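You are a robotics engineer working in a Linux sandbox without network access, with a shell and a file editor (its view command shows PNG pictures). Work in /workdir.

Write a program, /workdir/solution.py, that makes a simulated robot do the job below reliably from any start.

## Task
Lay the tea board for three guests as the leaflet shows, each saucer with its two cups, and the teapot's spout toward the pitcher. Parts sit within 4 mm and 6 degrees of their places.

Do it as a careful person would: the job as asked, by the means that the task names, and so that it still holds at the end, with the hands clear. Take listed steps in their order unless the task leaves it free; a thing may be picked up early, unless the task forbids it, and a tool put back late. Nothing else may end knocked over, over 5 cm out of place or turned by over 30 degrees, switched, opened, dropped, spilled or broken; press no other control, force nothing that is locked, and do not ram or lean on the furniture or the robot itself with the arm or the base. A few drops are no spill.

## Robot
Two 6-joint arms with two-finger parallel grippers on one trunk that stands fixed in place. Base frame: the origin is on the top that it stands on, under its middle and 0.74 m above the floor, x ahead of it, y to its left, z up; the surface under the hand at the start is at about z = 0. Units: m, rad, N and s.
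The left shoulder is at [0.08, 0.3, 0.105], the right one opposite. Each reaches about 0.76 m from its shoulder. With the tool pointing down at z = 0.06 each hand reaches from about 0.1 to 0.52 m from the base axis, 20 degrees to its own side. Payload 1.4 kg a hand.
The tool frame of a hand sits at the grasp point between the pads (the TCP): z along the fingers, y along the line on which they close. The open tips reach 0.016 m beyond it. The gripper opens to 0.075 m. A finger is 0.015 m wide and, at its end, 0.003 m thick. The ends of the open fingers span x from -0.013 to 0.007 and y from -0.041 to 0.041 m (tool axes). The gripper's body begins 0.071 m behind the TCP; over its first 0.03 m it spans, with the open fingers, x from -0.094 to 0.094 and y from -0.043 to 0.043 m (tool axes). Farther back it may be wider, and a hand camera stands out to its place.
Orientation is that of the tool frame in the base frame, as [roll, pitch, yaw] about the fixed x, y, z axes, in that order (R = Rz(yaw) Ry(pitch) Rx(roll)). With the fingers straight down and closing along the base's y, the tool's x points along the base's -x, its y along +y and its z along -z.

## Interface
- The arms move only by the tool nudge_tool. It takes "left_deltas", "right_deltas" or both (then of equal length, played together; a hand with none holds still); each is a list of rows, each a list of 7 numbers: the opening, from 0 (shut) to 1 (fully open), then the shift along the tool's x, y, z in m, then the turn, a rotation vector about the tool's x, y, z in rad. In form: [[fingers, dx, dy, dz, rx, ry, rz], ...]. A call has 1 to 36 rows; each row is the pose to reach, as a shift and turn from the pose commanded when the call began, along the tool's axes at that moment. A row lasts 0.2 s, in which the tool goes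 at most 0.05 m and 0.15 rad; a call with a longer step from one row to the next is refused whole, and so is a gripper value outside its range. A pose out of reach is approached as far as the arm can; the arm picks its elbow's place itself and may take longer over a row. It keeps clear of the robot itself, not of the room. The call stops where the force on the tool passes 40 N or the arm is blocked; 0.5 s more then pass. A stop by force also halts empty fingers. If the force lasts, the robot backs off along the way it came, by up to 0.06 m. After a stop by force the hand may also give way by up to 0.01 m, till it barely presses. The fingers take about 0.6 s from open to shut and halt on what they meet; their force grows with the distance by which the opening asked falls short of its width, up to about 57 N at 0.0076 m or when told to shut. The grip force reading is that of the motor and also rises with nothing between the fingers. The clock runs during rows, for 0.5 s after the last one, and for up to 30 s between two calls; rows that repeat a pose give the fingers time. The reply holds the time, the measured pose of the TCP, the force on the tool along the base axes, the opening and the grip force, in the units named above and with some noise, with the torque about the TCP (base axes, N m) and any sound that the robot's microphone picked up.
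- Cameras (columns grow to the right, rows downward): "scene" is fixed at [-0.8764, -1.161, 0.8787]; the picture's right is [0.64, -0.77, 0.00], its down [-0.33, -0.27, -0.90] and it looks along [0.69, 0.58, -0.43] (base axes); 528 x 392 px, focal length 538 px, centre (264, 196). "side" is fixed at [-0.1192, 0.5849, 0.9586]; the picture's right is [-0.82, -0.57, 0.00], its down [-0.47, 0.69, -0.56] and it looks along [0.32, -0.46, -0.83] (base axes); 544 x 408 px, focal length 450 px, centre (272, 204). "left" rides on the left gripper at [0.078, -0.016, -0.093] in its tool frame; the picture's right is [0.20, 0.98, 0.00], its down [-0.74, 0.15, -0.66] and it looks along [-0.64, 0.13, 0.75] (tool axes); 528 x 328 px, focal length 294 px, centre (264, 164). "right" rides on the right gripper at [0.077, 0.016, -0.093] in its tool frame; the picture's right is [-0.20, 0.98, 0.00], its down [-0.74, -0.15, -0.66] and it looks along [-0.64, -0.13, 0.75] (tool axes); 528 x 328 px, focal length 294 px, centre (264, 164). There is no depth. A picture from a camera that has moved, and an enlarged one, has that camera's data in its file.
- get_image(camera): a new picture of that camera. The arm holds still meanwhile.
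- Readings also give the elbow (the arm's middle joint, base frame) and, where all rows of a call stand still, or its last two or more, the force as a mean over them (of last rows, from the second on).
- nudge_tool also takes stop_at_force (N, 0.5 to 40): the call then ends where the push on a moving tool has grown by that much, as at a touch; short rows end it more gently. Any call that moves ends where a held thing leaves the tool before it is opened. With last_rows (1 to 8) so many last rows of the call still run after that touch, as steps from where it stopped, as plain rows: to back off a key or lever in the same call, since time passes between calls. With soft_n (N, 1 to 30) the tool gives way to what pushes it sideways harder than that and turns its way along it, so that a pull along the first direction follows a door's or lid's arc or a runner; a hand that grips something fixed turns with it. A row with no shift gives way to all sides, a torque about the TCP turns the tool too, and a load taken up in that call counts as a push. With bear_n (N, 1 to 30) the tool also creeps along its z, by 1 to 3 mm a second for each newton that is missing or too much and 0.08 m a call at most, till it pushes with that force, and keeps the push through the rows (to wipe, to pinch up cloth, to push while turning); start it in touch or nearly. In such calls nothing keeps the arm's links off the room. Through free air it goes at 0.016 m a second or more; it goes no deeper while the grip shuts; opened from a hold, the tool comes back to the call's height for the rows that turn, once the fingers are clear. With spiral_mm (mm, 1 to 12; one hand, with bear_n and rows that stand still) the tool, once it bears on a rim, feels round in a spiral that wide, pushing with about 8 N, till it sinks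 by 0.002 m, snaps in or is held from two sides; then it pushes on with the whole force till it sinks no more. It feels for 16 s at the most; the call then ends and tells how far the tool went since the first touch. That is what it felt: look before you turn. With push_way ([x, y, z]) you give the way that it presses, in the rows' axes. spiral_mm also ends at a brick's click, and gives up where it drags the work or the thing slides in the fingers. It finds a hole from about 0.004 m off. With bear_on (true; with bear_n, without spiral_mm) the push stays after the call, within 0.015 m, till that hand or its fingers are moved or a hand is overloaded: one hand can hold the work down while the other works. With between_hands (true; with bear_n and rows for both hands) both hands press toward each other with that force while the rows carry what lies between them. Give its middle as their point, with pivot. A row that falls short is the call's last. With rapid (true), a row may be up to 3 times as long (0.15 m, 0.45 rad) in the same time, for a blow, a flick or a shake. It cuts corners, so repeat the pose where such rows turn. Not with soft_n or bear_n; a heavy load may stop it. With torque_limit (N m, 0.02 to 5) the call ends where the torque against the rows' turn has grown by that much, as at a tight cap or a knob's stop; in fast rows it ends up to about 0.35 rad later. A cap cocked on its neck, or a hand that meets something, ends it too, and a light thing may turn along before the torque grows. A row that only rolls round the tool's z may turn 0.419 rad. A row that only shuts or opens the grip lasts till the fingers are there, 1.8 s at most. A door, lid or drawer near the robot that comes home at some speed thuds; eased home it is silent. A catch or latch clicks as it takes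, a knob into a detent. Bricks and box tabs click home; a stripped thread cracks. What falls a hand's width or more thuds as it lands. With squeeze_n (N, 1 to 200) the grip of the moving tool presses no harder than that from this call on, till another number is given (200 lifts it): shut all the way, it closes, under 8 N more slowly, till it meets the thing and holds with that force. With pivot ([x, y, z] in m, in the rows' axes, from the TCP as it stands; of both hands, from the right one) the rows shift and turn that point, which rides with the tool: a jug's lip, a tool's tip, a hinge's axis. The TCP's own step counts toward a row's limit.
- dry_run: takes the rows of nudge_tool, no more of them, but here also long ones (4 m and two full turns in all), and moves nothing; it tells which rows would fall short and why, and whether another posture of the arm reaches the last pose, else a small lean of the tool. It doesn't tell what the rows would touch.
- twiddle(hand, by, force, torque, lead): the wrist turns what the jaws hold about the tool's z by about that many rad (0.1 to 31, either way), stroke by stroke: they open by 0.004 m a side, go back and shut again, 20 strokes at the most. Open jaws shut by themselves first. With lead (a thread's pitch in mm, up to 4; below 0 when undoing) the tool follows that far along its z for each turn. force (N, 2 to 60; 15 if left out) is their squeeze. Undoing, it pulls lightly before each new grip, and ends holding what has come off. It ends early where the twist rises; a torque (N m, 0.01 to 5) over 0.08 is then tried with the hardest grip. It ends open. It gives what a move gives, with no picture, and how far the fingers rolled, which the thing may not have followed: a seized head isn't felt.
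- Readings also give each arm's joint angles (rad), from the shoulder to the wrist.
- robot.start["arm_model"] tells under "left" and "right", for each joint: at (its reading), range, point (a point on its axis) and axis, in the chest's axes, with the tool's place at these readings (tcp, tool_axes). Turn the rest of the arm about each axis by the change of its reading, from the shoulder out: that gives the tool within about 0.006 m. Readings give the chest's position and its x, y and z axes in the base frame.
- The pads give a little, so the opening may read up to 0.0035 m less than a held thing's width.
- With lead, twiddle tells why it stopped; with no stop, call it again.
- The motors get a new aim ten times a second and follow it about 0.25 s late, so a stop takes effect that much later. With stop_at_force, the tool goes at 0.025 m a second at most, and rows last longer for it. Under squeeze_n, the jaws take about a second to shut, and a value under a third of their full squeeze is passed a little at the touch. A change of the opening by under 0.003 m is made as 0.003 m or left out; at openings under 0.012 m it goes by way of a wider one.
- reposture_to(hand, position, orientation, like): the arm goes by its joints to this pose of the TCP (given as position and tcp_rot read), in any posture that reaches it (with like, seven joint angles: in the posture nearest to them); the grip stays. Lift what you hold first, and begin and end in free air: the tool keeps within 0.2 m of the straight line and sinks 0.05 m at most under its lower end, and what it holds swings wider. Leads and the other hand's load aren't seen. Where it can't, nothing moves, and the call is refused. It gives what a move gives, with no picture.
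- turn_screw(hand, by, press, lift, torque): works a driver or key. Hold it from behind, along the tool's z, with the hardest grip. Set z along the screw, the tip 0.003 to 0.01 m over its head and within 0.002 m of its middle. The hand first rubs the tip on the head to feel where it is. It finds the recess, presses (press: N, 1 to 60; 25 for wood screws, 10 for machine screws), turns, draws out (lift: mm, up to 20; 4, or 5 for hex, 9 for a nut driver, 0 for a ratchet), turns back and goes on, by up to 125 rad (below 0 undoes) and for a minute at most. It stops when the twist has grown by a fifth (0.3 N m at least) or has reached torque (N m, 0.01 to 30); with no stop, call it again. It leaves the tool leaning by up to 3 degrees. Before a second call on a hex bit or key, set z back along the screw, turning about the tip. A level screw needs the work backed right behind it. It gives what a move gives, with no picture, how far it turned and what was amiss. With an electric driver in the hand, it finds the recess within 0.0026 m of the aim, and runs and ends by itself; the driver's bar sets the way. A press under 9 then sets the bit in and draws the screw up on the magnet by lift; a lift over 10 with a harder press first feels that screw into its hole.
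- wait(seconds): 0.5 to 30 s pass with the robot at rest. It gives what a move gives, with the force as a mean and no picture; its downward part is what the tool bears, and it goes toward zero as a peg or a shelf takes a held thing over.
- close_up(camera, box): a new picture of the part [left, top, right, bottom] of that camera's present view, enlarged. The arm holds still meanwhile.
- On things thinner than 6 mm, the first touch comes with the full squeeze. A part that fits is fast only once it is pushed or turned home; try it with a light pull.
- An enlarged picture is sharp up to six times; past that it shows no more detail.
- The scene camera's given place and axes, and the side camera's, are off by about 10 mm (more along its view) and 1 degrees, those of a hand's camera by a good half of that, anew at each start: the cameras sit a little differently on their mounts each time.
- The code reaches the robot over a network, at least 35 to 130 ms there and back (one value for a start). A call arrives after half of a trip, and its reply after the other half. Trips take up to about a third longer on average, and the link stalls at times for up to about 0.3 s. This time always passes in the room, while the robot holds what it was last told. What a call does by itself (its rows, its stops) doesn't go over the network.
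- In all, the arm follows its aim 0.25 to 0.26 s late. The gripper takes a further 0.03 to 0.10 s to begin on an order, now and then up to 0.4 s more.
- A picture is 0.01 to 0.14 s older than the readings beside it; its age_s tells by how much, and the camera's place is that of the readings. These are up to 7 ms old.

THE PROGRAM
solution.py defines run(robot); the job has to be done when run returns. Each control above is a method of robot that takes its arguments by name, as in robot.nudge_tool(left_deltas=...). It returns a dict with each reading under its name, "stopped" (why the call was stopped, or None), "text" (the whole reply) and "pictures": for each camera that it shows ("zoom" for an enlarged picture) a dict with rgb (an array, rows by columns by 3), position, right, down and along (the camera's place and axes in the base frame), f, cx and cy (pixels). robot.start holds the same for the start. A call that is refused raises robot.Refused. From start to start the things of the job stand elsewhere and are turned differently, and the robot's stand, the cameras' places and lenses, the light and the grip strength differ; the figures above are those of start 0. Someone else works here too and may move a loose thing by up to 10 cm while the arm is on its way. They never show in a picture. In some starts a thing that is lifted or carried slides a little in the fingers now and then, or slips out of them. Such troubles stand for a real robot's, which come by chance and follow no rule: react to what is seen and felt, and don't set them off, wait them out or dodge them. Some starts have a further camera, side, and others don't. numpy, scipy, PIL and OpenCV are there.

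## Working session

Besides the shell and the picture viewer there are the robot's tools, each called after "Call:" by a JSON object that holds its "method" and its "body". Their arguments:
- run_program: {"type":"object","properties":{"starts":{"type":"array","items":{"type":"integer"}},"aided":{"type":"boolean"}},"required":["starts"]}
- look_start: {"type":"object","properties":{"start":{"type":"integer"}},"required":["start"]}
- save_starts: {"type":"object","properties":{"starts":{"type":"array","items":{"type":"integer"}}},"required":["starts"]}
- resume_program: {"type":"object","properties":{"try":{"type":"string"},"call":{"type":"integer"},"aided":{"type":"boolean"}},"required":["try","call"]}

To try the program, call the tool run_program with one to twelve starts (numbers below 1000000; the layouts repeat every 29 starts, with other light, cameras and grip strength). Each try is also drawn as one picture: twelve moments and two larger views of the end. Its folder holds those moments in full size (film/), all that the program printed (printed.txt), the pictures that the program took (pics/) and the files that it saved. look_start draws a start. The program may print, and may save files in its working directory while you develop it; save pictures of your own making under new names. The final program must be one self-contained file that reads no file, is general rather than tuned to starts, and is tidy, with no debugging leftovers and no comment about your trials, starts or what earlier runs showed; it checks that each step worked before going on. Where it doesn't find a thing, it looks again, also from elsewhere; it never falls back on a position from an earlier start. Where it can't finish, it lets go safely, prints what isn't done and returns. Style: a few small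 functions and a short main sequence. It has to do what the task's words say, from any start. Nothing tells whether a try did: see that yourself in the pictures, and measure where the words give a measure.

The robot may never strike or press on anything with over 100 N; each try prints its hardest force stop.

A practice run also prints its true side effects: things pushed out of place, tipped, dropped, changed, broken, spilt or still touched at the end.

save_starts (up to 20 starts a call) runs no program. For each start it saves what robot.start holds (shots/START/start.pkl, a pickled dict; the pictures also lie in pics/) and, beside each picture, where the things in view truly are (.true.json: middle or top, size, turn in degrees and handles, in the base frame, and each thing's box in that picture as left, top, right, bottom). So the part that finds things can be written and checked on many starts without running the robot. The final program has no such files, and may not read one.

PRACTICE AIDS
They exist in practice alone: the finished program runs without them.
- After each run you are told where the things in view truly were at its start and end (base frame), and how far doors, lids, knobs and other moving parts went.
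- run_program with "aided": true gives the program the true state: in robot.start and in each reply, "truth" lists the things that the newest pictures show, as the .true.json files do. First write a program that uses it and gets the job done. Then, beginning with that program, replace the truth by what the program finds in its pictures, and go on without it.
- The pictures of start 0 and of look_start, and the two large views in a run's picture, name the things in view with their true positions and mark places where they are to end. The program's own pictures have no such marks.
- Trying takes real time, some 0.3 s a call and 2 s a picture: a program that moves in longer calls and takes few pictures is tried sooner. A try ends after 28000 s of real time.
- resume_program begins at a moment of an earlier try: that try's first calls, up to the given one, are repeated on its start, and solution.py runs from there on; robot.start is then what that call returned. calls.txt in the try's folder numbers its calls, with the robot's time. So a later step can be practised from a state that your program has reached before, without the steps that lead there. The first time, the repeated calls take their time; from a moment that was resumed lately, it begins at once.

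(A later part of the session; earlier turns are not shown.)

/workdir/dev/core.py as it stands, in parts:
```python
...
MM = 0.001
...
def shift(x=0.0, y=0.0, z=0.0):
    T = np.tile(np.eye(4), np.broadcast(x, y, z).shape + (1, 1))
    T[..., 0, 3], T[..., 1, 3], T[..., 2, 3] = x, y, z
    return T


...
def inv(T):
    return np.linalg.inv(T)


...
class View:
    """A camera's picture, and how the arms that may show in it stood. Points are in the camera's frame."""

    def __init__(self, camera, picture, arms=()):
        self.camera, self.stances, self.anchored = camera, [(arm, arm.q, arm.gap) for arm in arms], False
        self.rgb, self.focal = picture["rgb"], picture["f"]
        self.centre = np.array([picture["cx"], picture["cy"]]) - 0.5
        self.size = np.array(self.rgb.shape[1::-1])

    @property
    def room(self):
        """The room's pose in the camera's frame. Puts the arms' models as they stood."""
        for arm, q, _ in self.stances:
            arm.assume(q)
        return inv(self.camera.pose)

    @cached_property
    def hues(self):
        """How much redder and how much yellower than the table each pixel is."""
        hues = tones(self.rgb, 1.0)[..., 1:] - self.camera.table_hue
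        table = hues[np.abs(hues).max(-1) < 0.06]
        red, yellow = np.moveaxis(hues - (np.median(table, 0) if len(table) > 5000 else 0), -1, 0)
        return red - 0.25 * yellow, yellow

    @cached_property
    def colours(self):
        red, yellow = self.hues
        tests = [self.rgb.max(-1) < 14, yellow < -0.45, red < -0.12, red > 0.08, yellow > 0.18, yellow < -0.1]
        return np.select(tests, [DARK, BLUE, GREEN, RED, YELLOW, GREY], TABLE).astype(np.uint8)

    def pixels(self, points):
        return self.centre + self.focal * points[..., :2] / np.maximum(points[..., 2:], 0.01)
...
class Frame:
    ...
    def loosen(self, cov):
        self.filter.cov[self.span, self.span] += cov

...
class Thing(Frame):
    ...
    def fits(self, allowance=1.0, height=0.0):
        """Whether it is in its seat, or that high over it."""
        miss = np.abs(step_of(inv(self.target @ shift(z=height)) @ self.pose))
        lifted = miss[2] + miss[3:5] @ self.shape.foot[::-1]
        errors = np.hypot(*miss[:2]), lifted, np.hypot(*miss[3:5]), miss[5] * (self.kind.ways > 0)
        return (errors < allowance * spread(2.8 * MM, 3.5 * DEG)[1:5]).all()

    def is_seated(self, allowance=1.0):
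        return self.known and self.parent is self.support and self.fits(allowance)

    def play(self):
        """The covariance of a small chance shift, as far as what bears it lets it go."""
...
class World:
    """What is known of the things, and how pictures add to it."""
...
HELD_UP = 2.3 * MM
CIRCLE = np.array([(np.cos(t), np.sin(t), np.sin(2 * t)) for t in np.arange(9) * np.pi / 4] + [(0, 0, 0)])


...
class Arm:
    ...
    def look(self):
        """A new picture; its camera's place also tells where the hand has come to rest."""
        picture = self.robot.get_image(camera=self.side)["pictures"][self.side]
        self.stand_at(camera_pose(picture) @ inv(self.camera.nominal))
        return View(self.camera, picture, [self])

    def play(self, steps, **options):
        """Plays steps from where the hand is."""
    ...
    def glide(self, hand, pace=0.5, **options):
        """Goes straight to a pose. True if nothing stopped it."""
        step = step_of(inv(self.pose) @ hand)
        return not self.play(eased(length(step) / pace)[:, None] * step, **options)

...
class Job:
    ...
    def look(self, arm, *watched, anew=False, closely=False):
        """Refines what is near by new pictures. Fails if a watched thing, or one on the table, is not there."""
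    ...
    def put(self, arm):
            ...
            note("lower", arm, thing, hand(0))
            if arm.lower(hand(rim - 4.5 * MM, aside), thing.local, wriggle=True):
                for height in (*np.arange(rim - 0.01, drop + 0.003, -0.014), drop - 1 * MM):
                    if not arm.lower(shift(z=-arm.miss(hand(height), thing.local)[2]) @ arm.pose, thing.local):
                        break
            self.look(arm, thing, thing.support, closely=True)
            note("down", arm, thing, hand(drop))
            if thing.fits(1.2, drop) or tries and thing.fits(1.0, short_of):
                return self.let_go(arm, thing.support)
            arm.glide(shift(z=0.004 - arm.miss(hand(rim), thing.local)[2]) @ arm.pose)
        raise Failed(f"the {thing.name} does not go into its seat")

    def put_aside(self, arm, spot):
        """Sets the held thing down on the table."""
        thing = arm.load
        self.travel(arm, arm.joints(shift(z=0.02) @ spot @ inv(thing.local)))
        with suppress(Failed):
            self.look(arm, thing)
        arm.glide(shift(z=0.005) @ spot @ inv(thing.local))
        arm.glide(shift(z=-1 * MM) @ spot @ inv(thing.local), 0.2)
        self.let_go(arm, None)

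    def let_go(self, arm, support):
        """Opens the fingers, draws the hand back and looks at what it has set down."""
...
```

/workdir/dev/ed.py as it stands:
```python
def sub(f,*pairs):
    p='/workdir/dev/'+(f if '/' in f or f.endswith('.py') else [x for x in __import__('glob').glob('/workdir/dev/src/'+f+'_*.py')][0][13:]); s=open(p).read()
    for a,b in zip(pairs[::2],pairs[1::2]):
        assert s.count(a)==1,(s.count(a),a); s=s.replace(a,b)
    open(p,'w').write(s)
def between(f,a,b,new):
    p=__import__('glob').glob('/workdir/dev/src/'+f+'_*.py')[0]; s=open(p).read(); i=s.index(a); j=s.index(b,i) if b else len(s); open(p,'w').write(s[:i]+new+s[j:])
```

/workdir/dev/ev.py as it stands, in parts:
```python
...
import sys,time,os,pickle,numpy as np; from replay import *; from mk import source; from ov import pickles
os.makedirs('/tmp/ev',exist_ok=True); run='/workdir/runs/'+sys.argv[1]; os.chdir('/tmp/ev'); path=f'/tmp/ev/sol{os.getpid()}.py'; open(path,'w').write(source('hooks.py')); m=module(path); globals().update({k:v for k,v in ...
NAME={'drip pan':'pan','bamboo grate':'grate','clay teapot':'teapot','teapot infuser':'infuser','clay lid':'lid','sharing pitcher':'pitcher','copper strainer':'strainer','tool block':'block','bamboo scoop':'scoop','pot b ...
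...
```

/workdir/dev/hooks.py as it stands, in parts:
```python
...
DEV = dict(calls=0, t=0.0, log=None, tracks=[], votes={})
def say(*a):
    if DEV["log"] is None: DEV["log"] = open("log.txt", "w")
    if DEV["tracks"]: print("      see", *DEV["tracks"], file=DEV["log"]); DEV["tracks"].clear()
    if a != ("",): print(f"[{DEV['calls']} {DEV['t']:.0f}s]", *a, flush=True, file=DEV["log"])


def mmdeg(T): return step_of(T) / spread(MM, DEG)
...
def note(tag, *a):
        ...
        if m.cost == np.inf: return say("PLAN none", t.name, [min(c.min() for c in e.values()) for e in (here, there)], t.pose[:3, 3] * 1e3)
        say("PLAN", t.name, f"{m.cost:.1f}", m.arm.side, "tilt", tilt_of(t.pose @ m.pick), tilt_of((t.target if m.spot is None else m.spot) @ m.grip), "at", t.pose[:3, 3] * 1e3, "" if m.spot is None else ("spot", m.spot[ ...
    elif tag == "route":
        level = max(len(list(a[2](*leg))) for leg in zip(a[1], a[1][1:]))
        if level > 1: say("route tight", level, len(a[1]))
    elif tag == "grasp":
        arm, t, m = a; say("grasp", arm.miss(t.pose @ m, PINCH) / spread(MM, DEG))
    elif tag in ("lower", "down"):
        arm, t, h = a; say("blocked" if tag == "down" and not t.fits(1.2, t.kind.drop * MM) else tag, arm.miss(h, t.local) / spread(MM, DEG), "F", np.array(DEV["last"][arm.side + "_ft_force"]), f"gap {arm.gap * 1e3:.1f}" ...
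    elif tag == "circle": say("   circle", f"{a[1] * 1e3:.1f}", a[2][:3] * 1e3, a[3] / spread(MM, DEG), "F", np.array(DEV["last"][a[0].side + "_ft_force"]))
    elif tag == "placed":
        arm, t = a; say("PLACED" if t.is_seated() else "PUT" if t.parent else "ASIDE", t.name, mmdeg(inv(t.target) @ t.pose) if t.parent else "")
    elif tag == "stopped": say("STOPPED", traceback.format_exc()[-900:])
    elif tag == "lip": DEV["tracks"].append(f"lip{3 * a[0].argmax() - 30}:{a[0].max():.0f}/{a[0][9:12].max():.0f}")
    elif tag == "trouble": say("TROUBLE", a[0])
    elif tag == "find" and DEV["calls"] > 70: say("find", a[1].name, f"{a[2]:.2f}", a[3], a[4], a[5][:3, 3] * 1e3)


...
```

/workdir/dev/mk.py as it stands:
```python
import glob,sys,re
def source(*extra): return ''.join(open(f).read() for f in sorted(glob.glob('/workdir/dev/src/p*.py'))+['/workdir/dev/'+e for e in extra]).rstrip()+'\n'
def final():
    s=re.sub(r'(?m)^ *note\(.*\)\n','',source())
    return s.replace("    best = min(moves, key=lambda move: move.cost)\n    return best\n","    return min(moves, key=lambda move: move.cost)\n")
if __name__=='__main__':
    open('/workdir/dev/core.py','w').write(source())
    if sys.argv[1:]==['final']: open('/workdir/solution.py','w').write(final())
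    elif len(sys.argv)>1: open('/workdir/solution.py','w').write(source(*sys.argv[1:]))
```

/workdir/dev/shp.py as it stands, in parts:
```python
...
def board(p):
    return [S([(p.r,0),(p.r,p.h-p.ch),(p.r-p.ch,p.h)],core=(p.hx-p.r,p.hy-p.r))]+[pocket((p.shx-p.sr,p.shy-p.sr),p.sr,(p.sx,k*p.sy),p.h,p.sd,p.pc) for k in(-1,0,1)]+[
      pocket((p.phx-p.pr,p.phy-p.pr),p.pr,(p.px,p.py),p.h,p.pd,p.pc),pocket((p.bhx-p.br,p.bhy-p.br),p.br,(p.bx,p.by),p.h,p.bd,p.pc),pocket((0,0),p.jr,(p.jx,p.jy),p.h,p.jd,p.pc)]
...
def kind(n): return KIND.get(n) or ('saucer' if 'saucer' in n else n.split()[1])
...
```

```bash
cd /workdir/dev; export OMP_NUM_THREADS=1 OPENBLAS_NUM_THREADS=1; cat > e10.py <<'E'
from ed import *
sub('p6', '''    @property
    def middle(self):
''', '''    @property
    def stack(self):
        """The parts that are to be under it."""
        return [self.support, *self.support.stack] if self.support.support else []

    @property
    def stray(self):
        """How far it is to the side of its place on the board, by the play of its seat and of all under it."""
        lowest_first = [*self.stack[::-1], self]
        place = np.linalg.multi_dot([lowest_first[0].support.pose, *(part.seat for part in lowest_first)])
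        return (self.pose - place)[:2] @ [0, 0, self.kind.depth * MM, 1]

    @property
    def middle(self):
''', '''        return self.known and self.parent is self.support and self.fits(allowance)
''', '''        in_seat = self.known and self.parent is self.support and self.fits(allowance)
        return in_seat and np.linalg.norm(self.stray) < 3.5 * MM * allowance
''')
sub('p7', "for t in np.arange(9) * np.pi / 4] + [(0, 0, 0)])", "for t in np.arange(9) * np.pi / 4] + [(-0.4, 0, 0), (0, 0, 0)])")
sub('p9', '''                return self.let_go(arm, thing.support)
''', '''                self.centre(arm)
                return self.let_go(arm, thing.support)
''', '''    def put_aside(self, arm, spot):
''', '''    def centre(self, arm):
        """Draws a thing that is held in its seat, and the stack under it, toward their place on the board."""
        thing = arm.load
        for _ in range(3):
            if len(thing.stack) > 1 and np.linalg.norm(thing.stray) > 1.5 * MM:
                arm.glide(shift(*-thing.stray) @ arm.pose)
                for part in thing.stack:
                    part.loosen(part.play())
                self.look(arm, thing, thing.support, closely=True)
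                note("centred", arm, thing)

    def put_aside(self, arm, spot):
''')
sub('hooks.py', '''    elif tag == "circle":''', '''    elif tag == "centred": say("centred", a[1].stray * 1e3, mmdeg(inv(a[1].target) @ a[1].pose), "F", np.array(DEV["last"][a[0].side + "_ft_force"]))
    elif tag == "circle":''', '''mmdeg(inv(t.target) @ t.pose) if t.parent else "")''', '''*[mmdeg(inv(t.target) @ t.pose), "stray", t.stray * 1e3] if t.parent else "")''',
'''f"gap {arm.gap * 1e3:.1f}")''', '''f"gap {arm.gap * 1e3:.1f}", "stray", t.stray * 1e3)''')
sub('p7', "CIRCLE = np.array([(np.cos(t), np.sin(t), np.sin(2 * t)) for t in np.arange(9) * np.pi / 4] + [(-0.4, 0, 0), (0, 0, 0)])",
"CIRCLE = np.array([(np.cos(t), np.sin(t), np.sin(2 * t)) for t in np.arange(9) * np.pi / 4]\n                  + [(-0.4, 0, 0), (0, 0, 0)])")
E
python e10.py; python mk.py hooks.py; python lint.py; timeout 300 python ev.py 035_start102 230 2>&1 | tail -3 | cut -c1-200; python - <<'E'
from core import *
W=World()
for t in list(W.things.values())[1:]:
    t.parent,t.local,t.known=t.support,shift(1*MM)@t.seat,True; print(t.name,len(t.stack),(t.stray*1e3).round(1),t.is_seated(),end=' | ')
E
```

```text
2170 lines; note: 0
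big plan_route 31
big plan_move 32
unused def run
big track 31
attrs never read set()
lid                181[1.5 0.6 0.3]-0 185[ 1.5 -0.5 -0.6]1 193[ 0.9  0.3 -0.1]0
pitcher            225[ 1.1  0.3 -0.1]-0 229[ 1.6  0.8 -0.4]0
rms [1.21, 0.69, 0.55] max [1.6 1.2 1. ] cpu 27
pan 0 [1. 0.] True | grate 1 [ 1. -1.] True | teapot 2 [ 1. -2.] True | infuser 3 [ 1. -3.] True | lid 4 [ 1. -4.] False | pitcher 0 [1. 0.] True | strainer 1 [1. 1.] True | block 0 [1. 0.] True | scoop 1 [2. 0.] True | brush 1 [2. 0.] True | green saucer 0 [1. 0.] True | white saucer 0 [1. 0.] True | blue saucer 0 [1. 0.] True | green aroma cup 1 [ 1. -1.] True | white aroma cup 1 [ 1. -1.] True | blue aroma cup 1 [ 1. -1.] True | green tasting cup 1 [ 1. -1.] True | white tasting cup 1 [ 1. -1.] True | blue tasting cup 1 [ 1. -1.] True | 
```

```bash
cd /workdir/dev; ls; wc -l src/* ../solution.py
```

```text
a.png
a0.png
a1.png
a2.png
a3.png
b.png
base.py
body.pkl
bun2.pkl
bun2.py
bun3.py
bun4.py
bundle.pkl
bundle.py
c.png
cams.pkl
col0.pkl
col1.pkl
core.py
d1.py
d2.py
d3.py
d4.py
d5.py
d6.py
data.py
dbg.py
dbg45.py
dd.py
dry.py
dry2.py
e1.py
e10.py
e2.py
e3.py
e4.py
e9.py
ed.py
ev.py
f1.pkl
f2.pkl
fg.py
fin.py
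final_v1.py
fit.py
fv.py
geo.py
gs.py
hooks.py
init.pkl
kin.py
kin2.py
kin3.py
kinerr.pkl
lg.sh
lint.py
m1.py
mk.py
mont.py
o1.txt
o2.txt
opt0.pkl
opt1.pkl
ov.py
poses
probe_body.py
probe_drop.py
probe_env.py
probe_scan.py
probe_self.py
probe_self2.py
probe_servo.py
probe_zoom.py
rb.py
rb2.py
rb3.py
rb4.py
rb5.py
rb6.py
rb7.py
replay.py
rg.sh
rp.py
s1.py
s10.py
s2.py
s3.py
s4.py
s5.py
s6.py
s7.py
s8.py
s9.py
scene0.png
scene18.png
scene27.png
scene9.png
selfb.pkl
shp.py
sol_keep.py
src
src_ctx10
src_ctx11
src_ctx12
src_ctx13
src_ctx5
src_ctx6
src_ctx7
src_ctx8
src_ctx9
t1.py
t10.py
t11.py
t12.py
t13.py
t14.py
t15.py
t16.py
t17.py
t18.py
t19.py
t2.py
t20.py
t21.py
t22.py
t23.py
t24.py
t25.py
t26.py
t27.py
t28.py
t29.py
t3.py
t4.py
t5.py
t6.py
t7.py
t8.py
t9.py
tab.py
top.py
tr.py
u1.py
u2.py
u3.py
v1.py
v2.py
z1.py
z2.py
z3.py
zv.py
!! run_program runs ALL (up to 12) starts concurrently; limit = my 2 CPUs / 4 GB. Use 8-10 starts per call.
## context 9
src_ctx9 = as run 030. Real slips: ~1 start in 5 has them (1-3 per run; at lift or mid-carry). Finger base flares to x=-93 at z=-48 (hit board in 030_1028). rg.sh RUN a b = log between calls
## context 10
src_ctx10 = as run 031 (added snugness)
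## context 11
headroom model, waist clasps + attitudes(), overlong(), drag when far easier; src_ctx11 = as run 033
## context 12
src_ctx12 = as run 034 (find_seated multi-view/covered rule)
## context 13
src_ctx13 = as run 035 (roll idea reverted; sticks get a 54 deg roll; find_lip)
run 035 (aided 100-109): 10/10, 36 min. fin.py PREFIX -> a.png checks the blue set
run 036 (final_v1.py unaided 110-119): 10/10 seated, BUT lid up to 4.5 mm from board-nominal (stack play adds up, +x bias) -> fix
   103 src/p1_math.py
   213 src/p2_shapes.py
    89 src/p2b_models.py
    42 src/p3_kin.py
   185 src/p4_vision.py
   131 src/p5_filter.py
   634 src/p6_world.py
   168 src/p7_arm.py
   291 src/p8_plan.py
   337 src/p9_job.py
  2370 ../solution.py
  4563 total
```

```bash
cd /workdir/dev; cat src/p9_job.py
```

```text
# ---------------------------------------------------------------- the job

AIM_TO_TAKE = np.array([2 * MM, 2 * MM, 2 * MM, 2 * DEG, 2 * DEG, 2 * DEG])
AIM_TO_PUT = np.array([0.9 * MM, 0.9 * MM, 2.5 * MM, 1 * DEG, 1 * DEG, 0.8 * DEG])
PATIENCE = 32
TRIES_TO_ENTER = np.array([(0, 0), (0, 0), (1, 1), (-1, -1), (1, -1), (-1, 1)]) * 1.5 * MM


def mirrored(arm, posture):
    return np.array(posture) * [arm.sign, 1, 1, 1, arm.sign, arm.sign]


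class Job:
    """The steps of the job. One arm works at a time, while the other is parked."""

    def __init__(self, robot):
        self.robot, self.world = robot, World()
        self.arms = [Arm(robot, self.world.filter, side) for side in ("left", "right")]
        self.board, *self.parts = self.world.things.values()
        self.busy, self.cameras = None, []

    def travel(self, arm, posture):
        """Takes an arm to a posture, with the other one out of its way."""
        if self.busy not in (None, arm):
            self.park()
        self.busy = arm
        arm.follow(*plan_route(self.world, arm, posture))

    def park(self):
        if self.busy:
            self.travel(self.busy, mirrored(self.busy, PARK))
        self.busy = None

    def look(self, arm, *watched, anew=False, closely=False):
        """Refines what is near by new pictures. Fails if a watched thing, or one on the table, is not there."""
        views = [arm.look()]
        if closely:
            views += [camera.close_up(watched[0].middle, 0.1, self.arms) for camera in self.cameras]
        seen = {thing: self.world.track(views, thing, anew and thing in watched)
                for thing in self.world.near(arm.pose[:3, 3], watched)}
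        for thing in seen:
            missed = seen[thing] is False and not any(seen[other] for other in seen if other.parent is thing)
            if missed and thing.held:
                raise Failed(f"the {thing.name} has shifted in the fingers")
            if missed and (thing in watched or thing.parent is None):
                thing.lose()
                self.world.find([thing], views[:1], 0.45)
                if not arm.load or thing in watched:
                    raise Failed(f"the {thing.name} is not where it was")

    def survey(self):
        """Sweeps both cameras over the table and finds the board, the leaflet and the parts."""
        world, views = self.world, []
        for arm in self.arms:
            world.check_fingers(arm)
            for posture in SCAN:
                arm.follow(mirrored(arm, posture))
                views.append(arm.look())
            arm.opening, arm.camera.table_hue = 1.0, table_hue(views[-len(SCAN):])
        world.find([self.board], views)
        if not self.board.known:
            self.search(self.board)
        world.find_leaflet(views)
        for least in (0.55, 0.25):
            world.find([part for part in self.parts if not part.known], views, least)

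    def enlist_cameras(self):
        """Locates the room's cameras by the board. Those that show it well give a second sight of each seat."""
        for name in sorted(self.robot.start["pictures"].keys() & {"scene", "side"}):
            camera = Camera(self.world.filter, self.robot, name, np.r_[0.008, 0.008, 0.02, [0.8 * DEG] * 3])
            views = (camera.close_up(self.board.middle, reach, self.arms) for reach in (0.5, 0.2))
            if all(self.world.refine([view], self.board)[view][1] > 0.55 for view in views):
                self.cameras.append(camera)
        note("cameras", self.cameras)

    def views_of(self, point, sides):
        """Pictures of a point from several sides, taken as they are asked for."""
        for arm, posture in islice(lookouts(self.world, self.arms, point), sides):
            self.travel(arm, posture)
            yield arm.look()

    def search(self, thing):
        """Looks for a thing from where it last was outward, and from three sides wherever there is a clue to it."""
        world, middle = self.world, self.board.pose[:3, 3]
        last = middle if thing.seen_at is None else thing.seen_at[:3, 3]
        sweep = [np.array([x, middle[1] + y, 0]) for y in np.arange(-0.6, 0.7, 0.2) for x in (0.1, 0.3, 0.5, 0.7)]
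        sweep.sort(key=lambda point: np.linalg.norm(point - last))
        aims, followed = [(last, 3, 0.08, [])], []
        aims += [(point, sides, reach, []) for sides, reach in ((1, 0), (2, np.inf)) for point in sweep]
        while aims and not thing.known:
            point, sides, reach, earlier = aims.pop(0)
            views = [*self.views_of(point * [1, 1, 0], sides), *earlier][:sides]
            if thing.support and thing.support.known and not is_apart(point, [thing.target[:3, 3]], min(reach, 0.1)):
                world.find_seated(thing, views)
            clues = world.clues(thing, views) if views and not thing.known else []
            if near := [clue for clue in clues if not is_apart(clue, [point], reach)]:
                world.identify(thing, views, near)
            aims[:0] = [(clue, 3, 0.08, views) for clue in clues if is_apart(clue, followed + near, 0.05)]
            followed += clues
        if not thing.known:
            raise Missing(f"the {thing.name} is not to be seen")

    def approach(self, arm, thing, pose, gap):
        """Brings the hand to a pose on a thing, and looks at the thing twice on the way."""
        arm.opening = gap / FULL_GAP
        arm.tried.append(thing.pose @ pose)
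        self.travel(arm, arm.joints(standoff(thing.pose @ pose)))
        self.look(arm, thing, anew=True)
        relief = surroundings(self.world, thing) if gap else Relief(self.world.solids(but=thing))
        off = length(step_of(inv(arm.pose) @ standoff(thing.pose @ pose)))
        if off > 0.7 or effort(arm, thing.pose @ pose, gap, thing.way_up, relief, below=-MM) == np.inf:
            raise Failed(f"the {thing.name} has to be taken in another way")
        if off > 0.15:
            arm.glide(standoff(thing.pose @ pose))
        try:
            arm.glide(standoff(thing.pose @ pose, 0.4))
            self.look(arm, thing)
            arm.glide(thing.pose @ pose, 0.3)
            arm.creep(thing.pose @ pose, PINCH, AIM_TO_TAKE, 3)
            note("grasp", arm, thing, pose)
            if np.linalg.norm(arm.miss(thing.pose @ pose, PINCH)[:3]) > 4 * MM:
                raise Failed(f"the fingers can't get at the {thing.name}")
        except Failed:
            arm.withdraw()
            raise

    def take(self, thing, move):
        """Picks a thing up."""
        arm, kind, lift = move.arm, move.kind or thing.kind, thing.way_up
        self.approach(arm, thing, move.pick, kind.open_gap)
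        arm.grip(0, kind.squeeze)
        if abs(arm.gap - (kind.width - 1) * MM) > 5 * MM:
            arm.grip(kind.open_gap)
            arm.withdraw()
            thing.lose()
            raise Failed(f"the fingers missed the {thing.name}")
        arm.load, arm.held_gap = thing, arm.gap
        thing.hold(arm.hand, move.level, move.grip)
        arm.glide(shift(z=lift) @ arm.pose)

    def drag(self, thing, arm, press, way):
        """Drags a thing over the table to where it can be taken."""
        self.approach(arm, thing, inv(thing.pose) @ shift(z=6 * MM) @ thing.pose @ press, 0)
        hand = shift(z=-3.5 * MM) @ thing.pose @ press
        arm.glide(hand, 0.2)
        arm.glide(way @ hand, 0.25)
        arm.glide(shift(z=0.02) @ arm.pose)
        thing.local = way @ thing.local
        thing.lose()

    def put(self, arm):
        """Sets the held thing into its seat."""
        thing = arm.load
        rim, drop = thing.kind.depth * MM, thing.kind.drop * MM
        short_of = drop + min(rim / 2, 4 * MM)

        def hand(height, aside=(0, 0)):
            return shift(*aside, height) @ thing.target @ inv(thing.local)

        arm.tried.append(hand(drop))
        self.travel(arm, arm.joints(hand(rim + 0.015)))
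        self.look(arm, thing, thing.support, anew=True, closely=True)
        relief = Relief(self.world.solids(but=thing))
        if effort(arm, hand(short_of), thing.kind.free_gap, 0, relief, below=-MM) == np.inf:
            raise Failed(f"the {thing.name} has slid too far in the fingers")
        if length(step_of(inv(arm.pose) @ hand(rim + 0.015))) > 1.5:
            self.travel(arm, arm.joints(hand(rim + 0.015)))
        for tries, aside in enumerate(TRIES_TO_ENTER):
            arm.glide(hand(rim + 0.004, aside))
            self.look(arm, thing, thing.support, closely=True)
            arm.creep(hand(rim + 0.003, aside), thing.local, AIM_TO_PUT, 5)
            note("lower", arm, thing, hand(0))
            if arm.lower(hand(rim - 4.5 * MM, aside), thing.local, wriggle=True):
                for height in (*np.arange(rim - 0.01, drop + 0.003, -0.014), drop - 1 * MM):
                    if not arm.lower(shift(z=-arm.miss(hand(height), thing.local)[2]) @ arm.pose, thing.local):
                        break
            self.look(arm, thing, thing.support, closely=True)
            note("down", arm, thing, hand(drop))
            if thing.fits(1.2, drop) or tries and thing.fits(1.0, short_of):
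                self.centre(arm)
                return self.let_go(arm, thing.support)
            arm.glide(shift(z=0.004 - arm.miss(hand(rim), thing.local)[2]) @ arm.pose)
        raise Failed(f"the {thing.name} does not go into its seat")

    def centre(self, arm):
        """Draws a thing that is held in its seat, and the stack under it, toward their place on the board."""
        thing = arm.load
        for _ in range(3):
            if len(thing.stack) > 1 and np.linalg.norm(thing.stray) > 1.5 * MM:
                arm.glide(shift(*-thing.stray) @ arm.pose)
                for part in thing.stack:
                    part.loosen(part.play())
                self.look(arm, thing, thing.support, closely=True)
                note("centred", arm, thing)

    def put_aside(self, arm, spot):
        """Sets the held thing down on the table."""
        thing = arm.load
        self.travel(arm, arm.joints(shift(z=0.02) @ spot @ inv(thing.local)))
        with suppress(Failed):
            self.look(arm, thing)
        arm.glide(shift(z=0.005) @ spot @ inv(thing.local))
        arm.glide(shift(z=-1 * MM) @ spot @ inv(thing.local), 0.2)
        self.let_go(arm, None)

    def let_go(self, arm, support):
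        """Opens the fingers, draws the hand back and looks at what it has set down."""
        thing, arm.load = arm.load, None
        arm.assume(arm.q)
        thing.release(support)
        arm.grip(max(thing.kind.free_gap, arm.held_gap + 12 * MM))
        arm.withdraw()
        self.look(arm, thing, anew=True, closely=bool(support))
        note("placed", arm, thing)

    def free_hand(self):
        """Sets down what a failed step has left in the hand, or takes a shut hand up."""
        arm = self.busy
        if arm and arm.load:
            self.put_aside(arm, nearest_spot(self.world, arm))
        elif arm and arm.opening == 0:
            arm.withdraw()
            arm.grip(FULL_GAP)

    def carry(self, thing, move):
        """Makes a move. What had toppled is then looked at afresh."""
        toppled = thing.toppled
        self.take(thing, move)
        if move.spot is None:
            return self.put(move.arm)
        try:
            self.put_aside(move.arm, move.spot)
        finally:
            if toppled and not thing.held:
                thing.lose()

    def advance(self, part, in_turn):
        """Does the next thing that brings a part nearer to its seat, where it goes only in its turn."""
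        world, arms = self.world, self.arms
        thing = world.top_of(part)
        move = plan_move(world, arms, thing, aside=thing is not part or not in_turn)
        if move.cost > 4.5 and (drag := plan_drag(world, arms, thing, move)):
            return self.drag(thing, *drag)
        if move.cost == np.inf:
            thing = world.neighbour(thing)
            move = plan_move(world, arms, thing, aside=True)
        if move.cost == np.inf:
            thing.lose()
            raise Failed(f"no hand can take the {thing.name}")
        self.carry(thing, move)

    def step(self):
        """Works on the first part that is not in place, or on one that has fallen."""
        self.free_hand()
        for thing in self.world.things.values():
            if not thing.known:
                self.search(thing)
        waiting = [part for part in self.parts if not part.placed]
        part = next((part for part in waiting if part.fallen), waiting[0])
        if not part.is_seated():
            self.advance(part, in_turn=part is waiting[0])
        part.placed = part.is_seated()

    def lay(self):
        """Brings the parts to their seats in order, and tries again where a step fails."""
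        best, setbacks, trouble = 0, 0, "a part does not sit right"
        while (done := sum(part.placed for part in self.parts)) < len(self.parts):
            if done > best:
                best, setbacks = done, 0
                for arm in self.arms:
                    arm.tried.clear()
            if (setbacks := setbacks + 1) > PATIENCE:
                raise Failed(f"gave up: {trouble}")
            try:
                self.step()
            except Missing:
                raise
            except Failed as failure:
                trouble = failure
                note("trouble", trouble)

    def overviews(self):
        """Pictures of both halves of the board, by the hands' cameras and by the room's."""
        halves = moved(self.board.pose, np.array([[0, 0.09, 0.04], [0, -0.09, 0.04]]))
        for half in halves:
            yield from self.views_of(half, 3)
        self.park()
        for camera, half in product(self.cameras, halves):
            yield camera.close_up(half, 0.13, self.arms)

    def inspect(self):
        """Looks over the laid board. A part is lost if most views show it out of its place."""
        votes = dict.fromkeys(self.parts, 0)
        for view in self.overviews():
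            self.world.track([view], self.board)
            for part in self.parts:
                part.placed = False
                seen = self.world.track([view], part)
                good = seen and part.is_seated(allowance=1.3)
                note("vote", part, seen, good)
                votes[part] += 0 if seen is None else 1 if good else -1
                if not part.is_seated():
                    part.bed()
                part.placed = True
        for part in self.parts:
            if votes[part] < 0:
                part.lose()
        note("inspected", self, votes)

    def finish(self):
        """Lets go of anything that is still held, takes the hands clear and tells what is left."""
        with suppress(Failed):
            self.free_hand()
        with suppress(Failed):
            if self.busy and self.busy.load:
                self.busy.glide(shift(z=-0.3) @ self.busy.pose, stop_at_force=12)
                self.let_go(self.busy, None)
        with suppress(Failed):
            self.park()
        left = [part.name for part in self.parts if not part.placed]
        print("Not in place: " + ", ".join(left) if left else "The tea board is laid.")


def run(robot):
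    job = Job(robot)
    try:
        job.survey()
        job.enlist_cameras()
        for _ in range(3):
            job.lay()
            job.inspect()
            if all(part.placed for part in job.parts):
                break
    except Exception as trouble:
        note("stopped")
        print("Stopped:", trouble)
    job.finish()
```

```bash
cd /workdir/dev; cp -r src src_ctx14; python mk.py hooks.py; python lint.py; cat t29.py; cat hooks.py | head -150; df -h /workdir | tail -1
```

```text
2170 lines; note: 0
big plan_route 31
big plan_move 32
unused def run
big track 31
attrs never read set()
from ov import *
import glob
np.set_printoptions(precision=1,suppress=True,linewidth=200,sign='+')
NAME={'drip pan':'pan','bamboo grate':'grate','clay teapot':'teapot','teapot infuser':'infuser','clay lid':'lid'}
W=World(); T=W.things; E={}
def nominal(n): return np.eye(4) if n=='board' else nominal(T[n].support.name)@T[n].seat
for run in sorted(glob.glob('/workdir/runs/'+sys.argv[1]+'*')):
    R=records(run); LL=pickles(run+'/looks.pkl'); line=[]
    def truth(l):
        d={}
        for c in range(1,l['last']+1): d.update({NAME.get(t['name']):np.array(t['centre'][:2]) for t in R[c][2].get('truth',[])})
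        return d
    B=LL[-1]['poses']['board']; B0=flat(np.round((B[0,3]-.025)/.05)*.05+.025,np.round(B[1,3]/.05)*.05)
    for n in ('teapot','infuser','lid'):
        ks=[k for k,l in enumerate(LL) if l['load']==n]; mid=lambda P:moved(P,T[n].shape.middle[None])[0,:2]
        if not ks: continue
        for tag,l in (('down',LL[ks[-1]]),('free',LL[ks[-1]+1]),('end',LL[-1])):
            if n not in l['poses']: continue
            e=(mid(l['poses'][n])-mid(l['poses']['board']@nominal(n)))*1e3; t=(truth(l)[n]-mid(B0@nominal(n))+(0,0.001*(n=='teapot')))*1e3
            E.setdefault((n,tag),[]).append([*e,*t])
            if n=='lid' or tag=='down': line.append(f'{n[0]}{tag[0]}{e}{t.round()}')
    print(run[-3:],*line)
for k,a in E.items(): a=np.array(a); print(k,'mean est',a[:,:2].mean(0),'true',a[:,2:].mean(0),'rms true',np.sqrt((a[:,2:]**2).mean(0)),'rms err',np.sqrt(((a[:,:2]-a[:,2:])**2).mean(0)),'max true',np.hypot(*a[:,2:].T).max().round(1))


# ---------------------------------------------------------------- development hooks
import os, pickle, resource, time, traceback
START = int(os.getcwd().rpartition("start")[2]) if "start" in os.getcwd() else 0; INJECT = 1000 <= START < 2000; LIMIT = 2600 if INJECT else 1900
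np.set_printoptions(precision=1, suppress=True, linewidth=200)
cv2.setNumThreads(1)
DEV = dict(calls=0, t=0.0, log=None, tracks=[], votes={})


def say(*a):
    if DEV["log"] is None: DEV["log"] = open("log.txt", "w")
    if DEV["tracks"]: print("      see", *DEV["tracks"], file=DEV["log"]); DEV["tracks"].clear()
    if a != ("",): print(f"[{DEV['calls']} {DEV['t']:.0f}s]", *a, flush=True, file=DEV["log"])


def mmdeg(T): return step_of(T) / spread(MM, DEG)
def short(n): return "".join(w[0] for w in n.split()) if " " in n else n
def tilt_of(G): return round(np.arctan2(-G[2, 0], -G[2, 2]) / DEG)


def note(tag, *a):
    if tag == "track":
        t, seen, counts, options, k, start = a; m, turn, shifts, _ = options[k]
        fmt = lambda m: "/".join(f"{x * 100:.0f}" if c else "-" for x, c in zip(m, counts))
        was = start[1][t.filter.members.index(t)]["local"]
        extra = f"<{'T' if not np.allclose(turn, np.eye(4)) else 'W'}{shifts}:{fmt(options[0][0])}{mmdeg(inv(was) @ t.local)}>" if shifts else ""
        DEV["tracks"].append(f"{'' if seen else '!'}{short(t.name)}:{'/'.join(f'{c:.0f}' for c in counts)}={fmt(m)}{extra}")
    elif tag == "cameras": say("CAMERAS", *[(c.name, mmdeg(inv(c.nominal) @ c.local)) for c in a[0]])
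    elif tag == "drag": say("DRAG", a[0].name, a[1][0], a[1][1][-1][:2, 3] * 1e3 if a[1][1] else "")
    elif tag == "righting":
        t, m = a; ang = lambda v: round(np.arccos(np.clip(v, -1, 1)) / DEG)
        say("RIGHT", t.name, ang(t.up[2]), t.middle * 1e3, *(["none"] if m.cost == np.inf else [f"{m.cost:.1f}", m.arm.side, f"w{m.kind.width:.0f}", ang(-(t.pose @ m.pick)[2, 2]), ">", ang(-(m.spot @ m.grip)[2, 2]), "up", ang((m.spot @ inv(t.kind.rest))[2, 2]), m.spot[:2, 3] * 1e3]))
    elif tag == "fallen" and a[1] > 0.5: DEV["tracks"].append(f"{'f' if a[0].fallen else 'S'}{np.arccos(a[0].up[2].clip(-1, 1)) / DEG:.0f}:{a[1]:.2f}*{a[2]}")
    elif tag == "seated": say("seated?", a[0].name, a[1], *[f"{c}/{h:.2f}/{f:.2f}" for c, h, f in a[2]])
    elif tag == "inspected":
        say("INSPECT", *[f"{short(t.name)}:{DEV['votes'].get(t)}" for t in a[1]]); DEV["votes"] = {}
        for t, s in a[1].items():
            if s < 0: say("LOST", t.name)
    elif tag == "vote": DEV["votes"][a[0]] = DEV["votes"].get(a[0], "") + ("." if a[1] is None else "+" if a[2] else "x" if a[1] else "!")
    elif tag == "play":
        arm, steps, options, r = a
        if r["stopped"] or "spiral_mm" in options or "reach" in r["text"]: say("STOP", (r["stopped"] or "")[:60], "|", "".join(l for l in r["text"].split("\n") if "out of reach" in l)[62:130])
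    elif tag == "plan":
        t, here, there, m = a
        if m.cost == np.inf: return say("PLAN none", t.name, [min(c.min() for c in e.values()) for e in (here, there)], t.pose[:3, 3] * 1e3)
        say("PLAN", t.name, f"{m.cost:.1f}", m.arm.side, "tilt", tilt_of(t.pose @ m.pick), tilt_of((t.target if m.spot is None else m.spot) @ m.grip), "at", t.pose[:3, 3] * 1e3, "" if m.spot is None else ("spot", m.spot[:2, 3] * 1e3))
    elif tag == "route":
        level = max(len(list(a[2](*leg))) for leg in zip(a[1], a[1][1:]))
        if level > 1: say("route tight", level, len(a[1]))
    elif tag == "grasp":
        arm, t, m = a; say("grasp", arm.miss(t.pose @ m, PINCH) / spread(MM, DEG))
    elif tag in ("lower", "down"):
        arm, t, h = a; say("blocked" if tag == "down" and not t.fits(1.2, t.kind.drop * MM) else tag, arm.miss(h, t.local) / spread(MM, DEG), "F", np.array(DEV["last"][arm.side + "_ft_force"]), f"gap {arm.gap * 1e3:.1f}", "stray", t.stray * 1e3)
    elif tag == "centred": say("centred", a[1].stray * 1e3, mmdeg(inv(a[1].target) @ a[1].pose), "F", np.array(DEV["last"][a[0].side + "_ft_force"]))
    elif tag == "circle": say("   circle", f"{a[1] * 1e3:.1f}", a[2][:3] * 1e3, a[3] / spread(MM, DEG), "F", np.array(DEV["last"][a[0].side + "_ft_force"]))
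    elif tag == "placed":
        arm, t = a; say("PLACED" if t.is_seated() else "PUT" if t.parent else "ASIDE", t.name, *[mmdeg(inv(t.target) @ t.pose), "stray", t.stray * 1e3] if t.parent else "")
    elif tag == "stopped": say("STOPPED", traceback.format_exc()[-900:])
    elif tag == "lip": DEV["tracks"].append(f"lip{3 * a[0].argmax() - 30}:{a[0].max():.0f}/{a[0][9:12].max():.0f}")
    elif tag == "trouble": say("TROUBLE", a[0])
    elif tag == "find" and DEV["calls"] > 70: say("find", a[1].name, f"{a[2]:.2f}", a[3], a[4], a[5][:3, 3] * 1e3)


class Recorder:
    def __init__(self, robot):
        self.robot, self.start, self.Refused = robot, robot.start, robot.Refused
        self.file = open("rec.pkl", "wb"); self.dump("start", {}, robot.start)
    def dump(self, name, kw, r):
        light = dict(r, pictures={c: {k: v for k, v in p.items() if k != "rgb"} for c, p in r.get("pictures", {}).items()})
        pickle.dump((name, kw, light), self.file); self.file.flush()
    def __getattr__(self, name):
        def call(**kw):
            if DEV["tracks"]: say("")
            r = getattr(self.robot, name)(**kw); DEV["calls"] += 1; DEV["t"] = r.get("time", DEV["t"])
            if name == "nudge_tool": DEV["last"] = r
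            DEV["truth"] = r.get("truth", [])
            self.dump(name, kw, r)
            if DEV["t"] > LIMIT: raise TimeoutError("dev limit")
            return r
        return call


def event(*a):
    if "events" not in DEV: DEV["events"] = open("events.pkl", "wb")
    pickle.dump((DEV["calls"], *a), DEV["events"]); DEV["events"].flush()


def logged(cls, name, describe):
    plain = getattr(cls, name)
    def call(self, *a, **k):
        if not DEV.get("inside"): event(name, *describe(self, *a, **k))
        DEV["inside"] = DEV.get("inside", 0) + 1
        try: return plain(self, *a, **k)
        finally: DEV["inside"] -= 1
    setattr(cls, name, call)


def dump_look(job, arm, first):
    if "looks" not in DEV: DEV["looks"] = open("looks.pkl", "wb")
    for a in job.arms: a.assume(a.q)
    pickle.dump(dict(call=first, last=DEV["calls"], side=arm.side, gap=arm.gap, hand=arm.pose, load=arm.load and arm.load.name, poses={t.name: t.pose for t in job.world.known()},
                     cameras={c.name: c.pose for c in (arm.camera, *job.cameras)}, links={a.side: (a.foot.pose @ a.chain.links, a.hand.pose, a.gap) for a in job.arms}, leaflet=job.world.fixtures[-1][1]), DEV["looks"]); DEV["looks"].flush()


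plain_look = Job.look
def dumped_look(job, arm, *a, **k):
    first = DEV["calls"] + 1
    try: return plain_look(job, arm, *a, **k)
    finally: dump_look(job, arm, first)
Job.look = dumped_look
logged(Job, "look", lambda job, arm, *w, **k: (arm.side, [t.name for t in w], k, [t.name for t in job.parts if t.placed]))
logged(Job, "search", lambda job, t: (t.name,))
logged(Job, "inspect", lambda job: ())
logged(Thing, "hold", lambda t, hand, level, grip: (t.name, t.filter.members.index(hand), level, grip))
logged(Thing, "release", lambda t, support: (t.name, bool(support)))
logged(Thing, "lose", lambda t: (t.name, t.local))
plain_views = Job.views_of
def dumped_views(job, *a):
    for view in plain_views(job, *a):
        first = DEV["calls"]
        try: yield view
        finally: dump_look(job, view.stances[0][0], first)
Job.views_of = dumped_views
plain_run = run
def run(robot):
    t0 = time.time()
    try: plain_run(Recorder(robot))
    except Exception: say(traceback.format_exc()); print("CRASH", traceback.format_exc()[-200:])
    say("END real", round(time.time() - t0), "cpu", round(time.process_time()), "rss", resource.getrusage(0).ru_maxrss // 1024)


def dump_state(job):
    F = job.world.filter; index = {id(m): k for k, m in enumerate(F.members)}
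    keep = ("local", "errors", "q", "links", "known", "placed", "held", "fallen", "seen_at", "table_hue")
    return dict(cov=F.cov.copy(), cameras=[c.name for c in job.cameras], leaflet=job.world.fixtures[3][1], arms=[(a.reading, a.gap, a.opening) for a in job.arms], busy=job.busy and job.busy.side,
                members=[dict({k: v for k, v in vars(m).items() if k in keep}, parent=index.get(id(m.parent))) for m in F.members])


NAME = {'drip pan':'pan','bamboo grate':'grate','clay teapot':'teapot','teapot infuser':'infuser','clay lid':'lid','sharing pitcher':'pitcher','copper strainer':'strainer','tool block':'block','bamboo scoop':'scoop','pot brush':'brush'}
def truth_of(thing): return next(((t["centre"], t["tilt"]) for t in DEV.get("truth", []) if NAME.get(t["name"], t["name"].replace("oblong ", "")) == thing.name), None)
plain_search = Job.search
def dumped_search(job, thing):
    if "searches" not in DEV: DEV["searches"] = open("searches.pkl", "wb")
    say("SEARCH", thing.name); pickle.dump(dict(call=DEV["calls"], name=thing.name, state=dump_state(job)), DEV["searches"]); DEV["searches"].flush()
    try: return plain_search(job, thing)
    finally: say("FOUND" if thing.known else "NOT FOUND", thing.name, thing.middle * 1e3, round(np.arccos(thing.up[2].clip(-1, 1)) / DEG), "seat" if thing.parent else "fallen" if thing.fallen else "table", "truth", truth_of(thing))
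Job.search = dumped_search

if INJECT:
/dev/vda        252G  9.0G   73G  11% /
```

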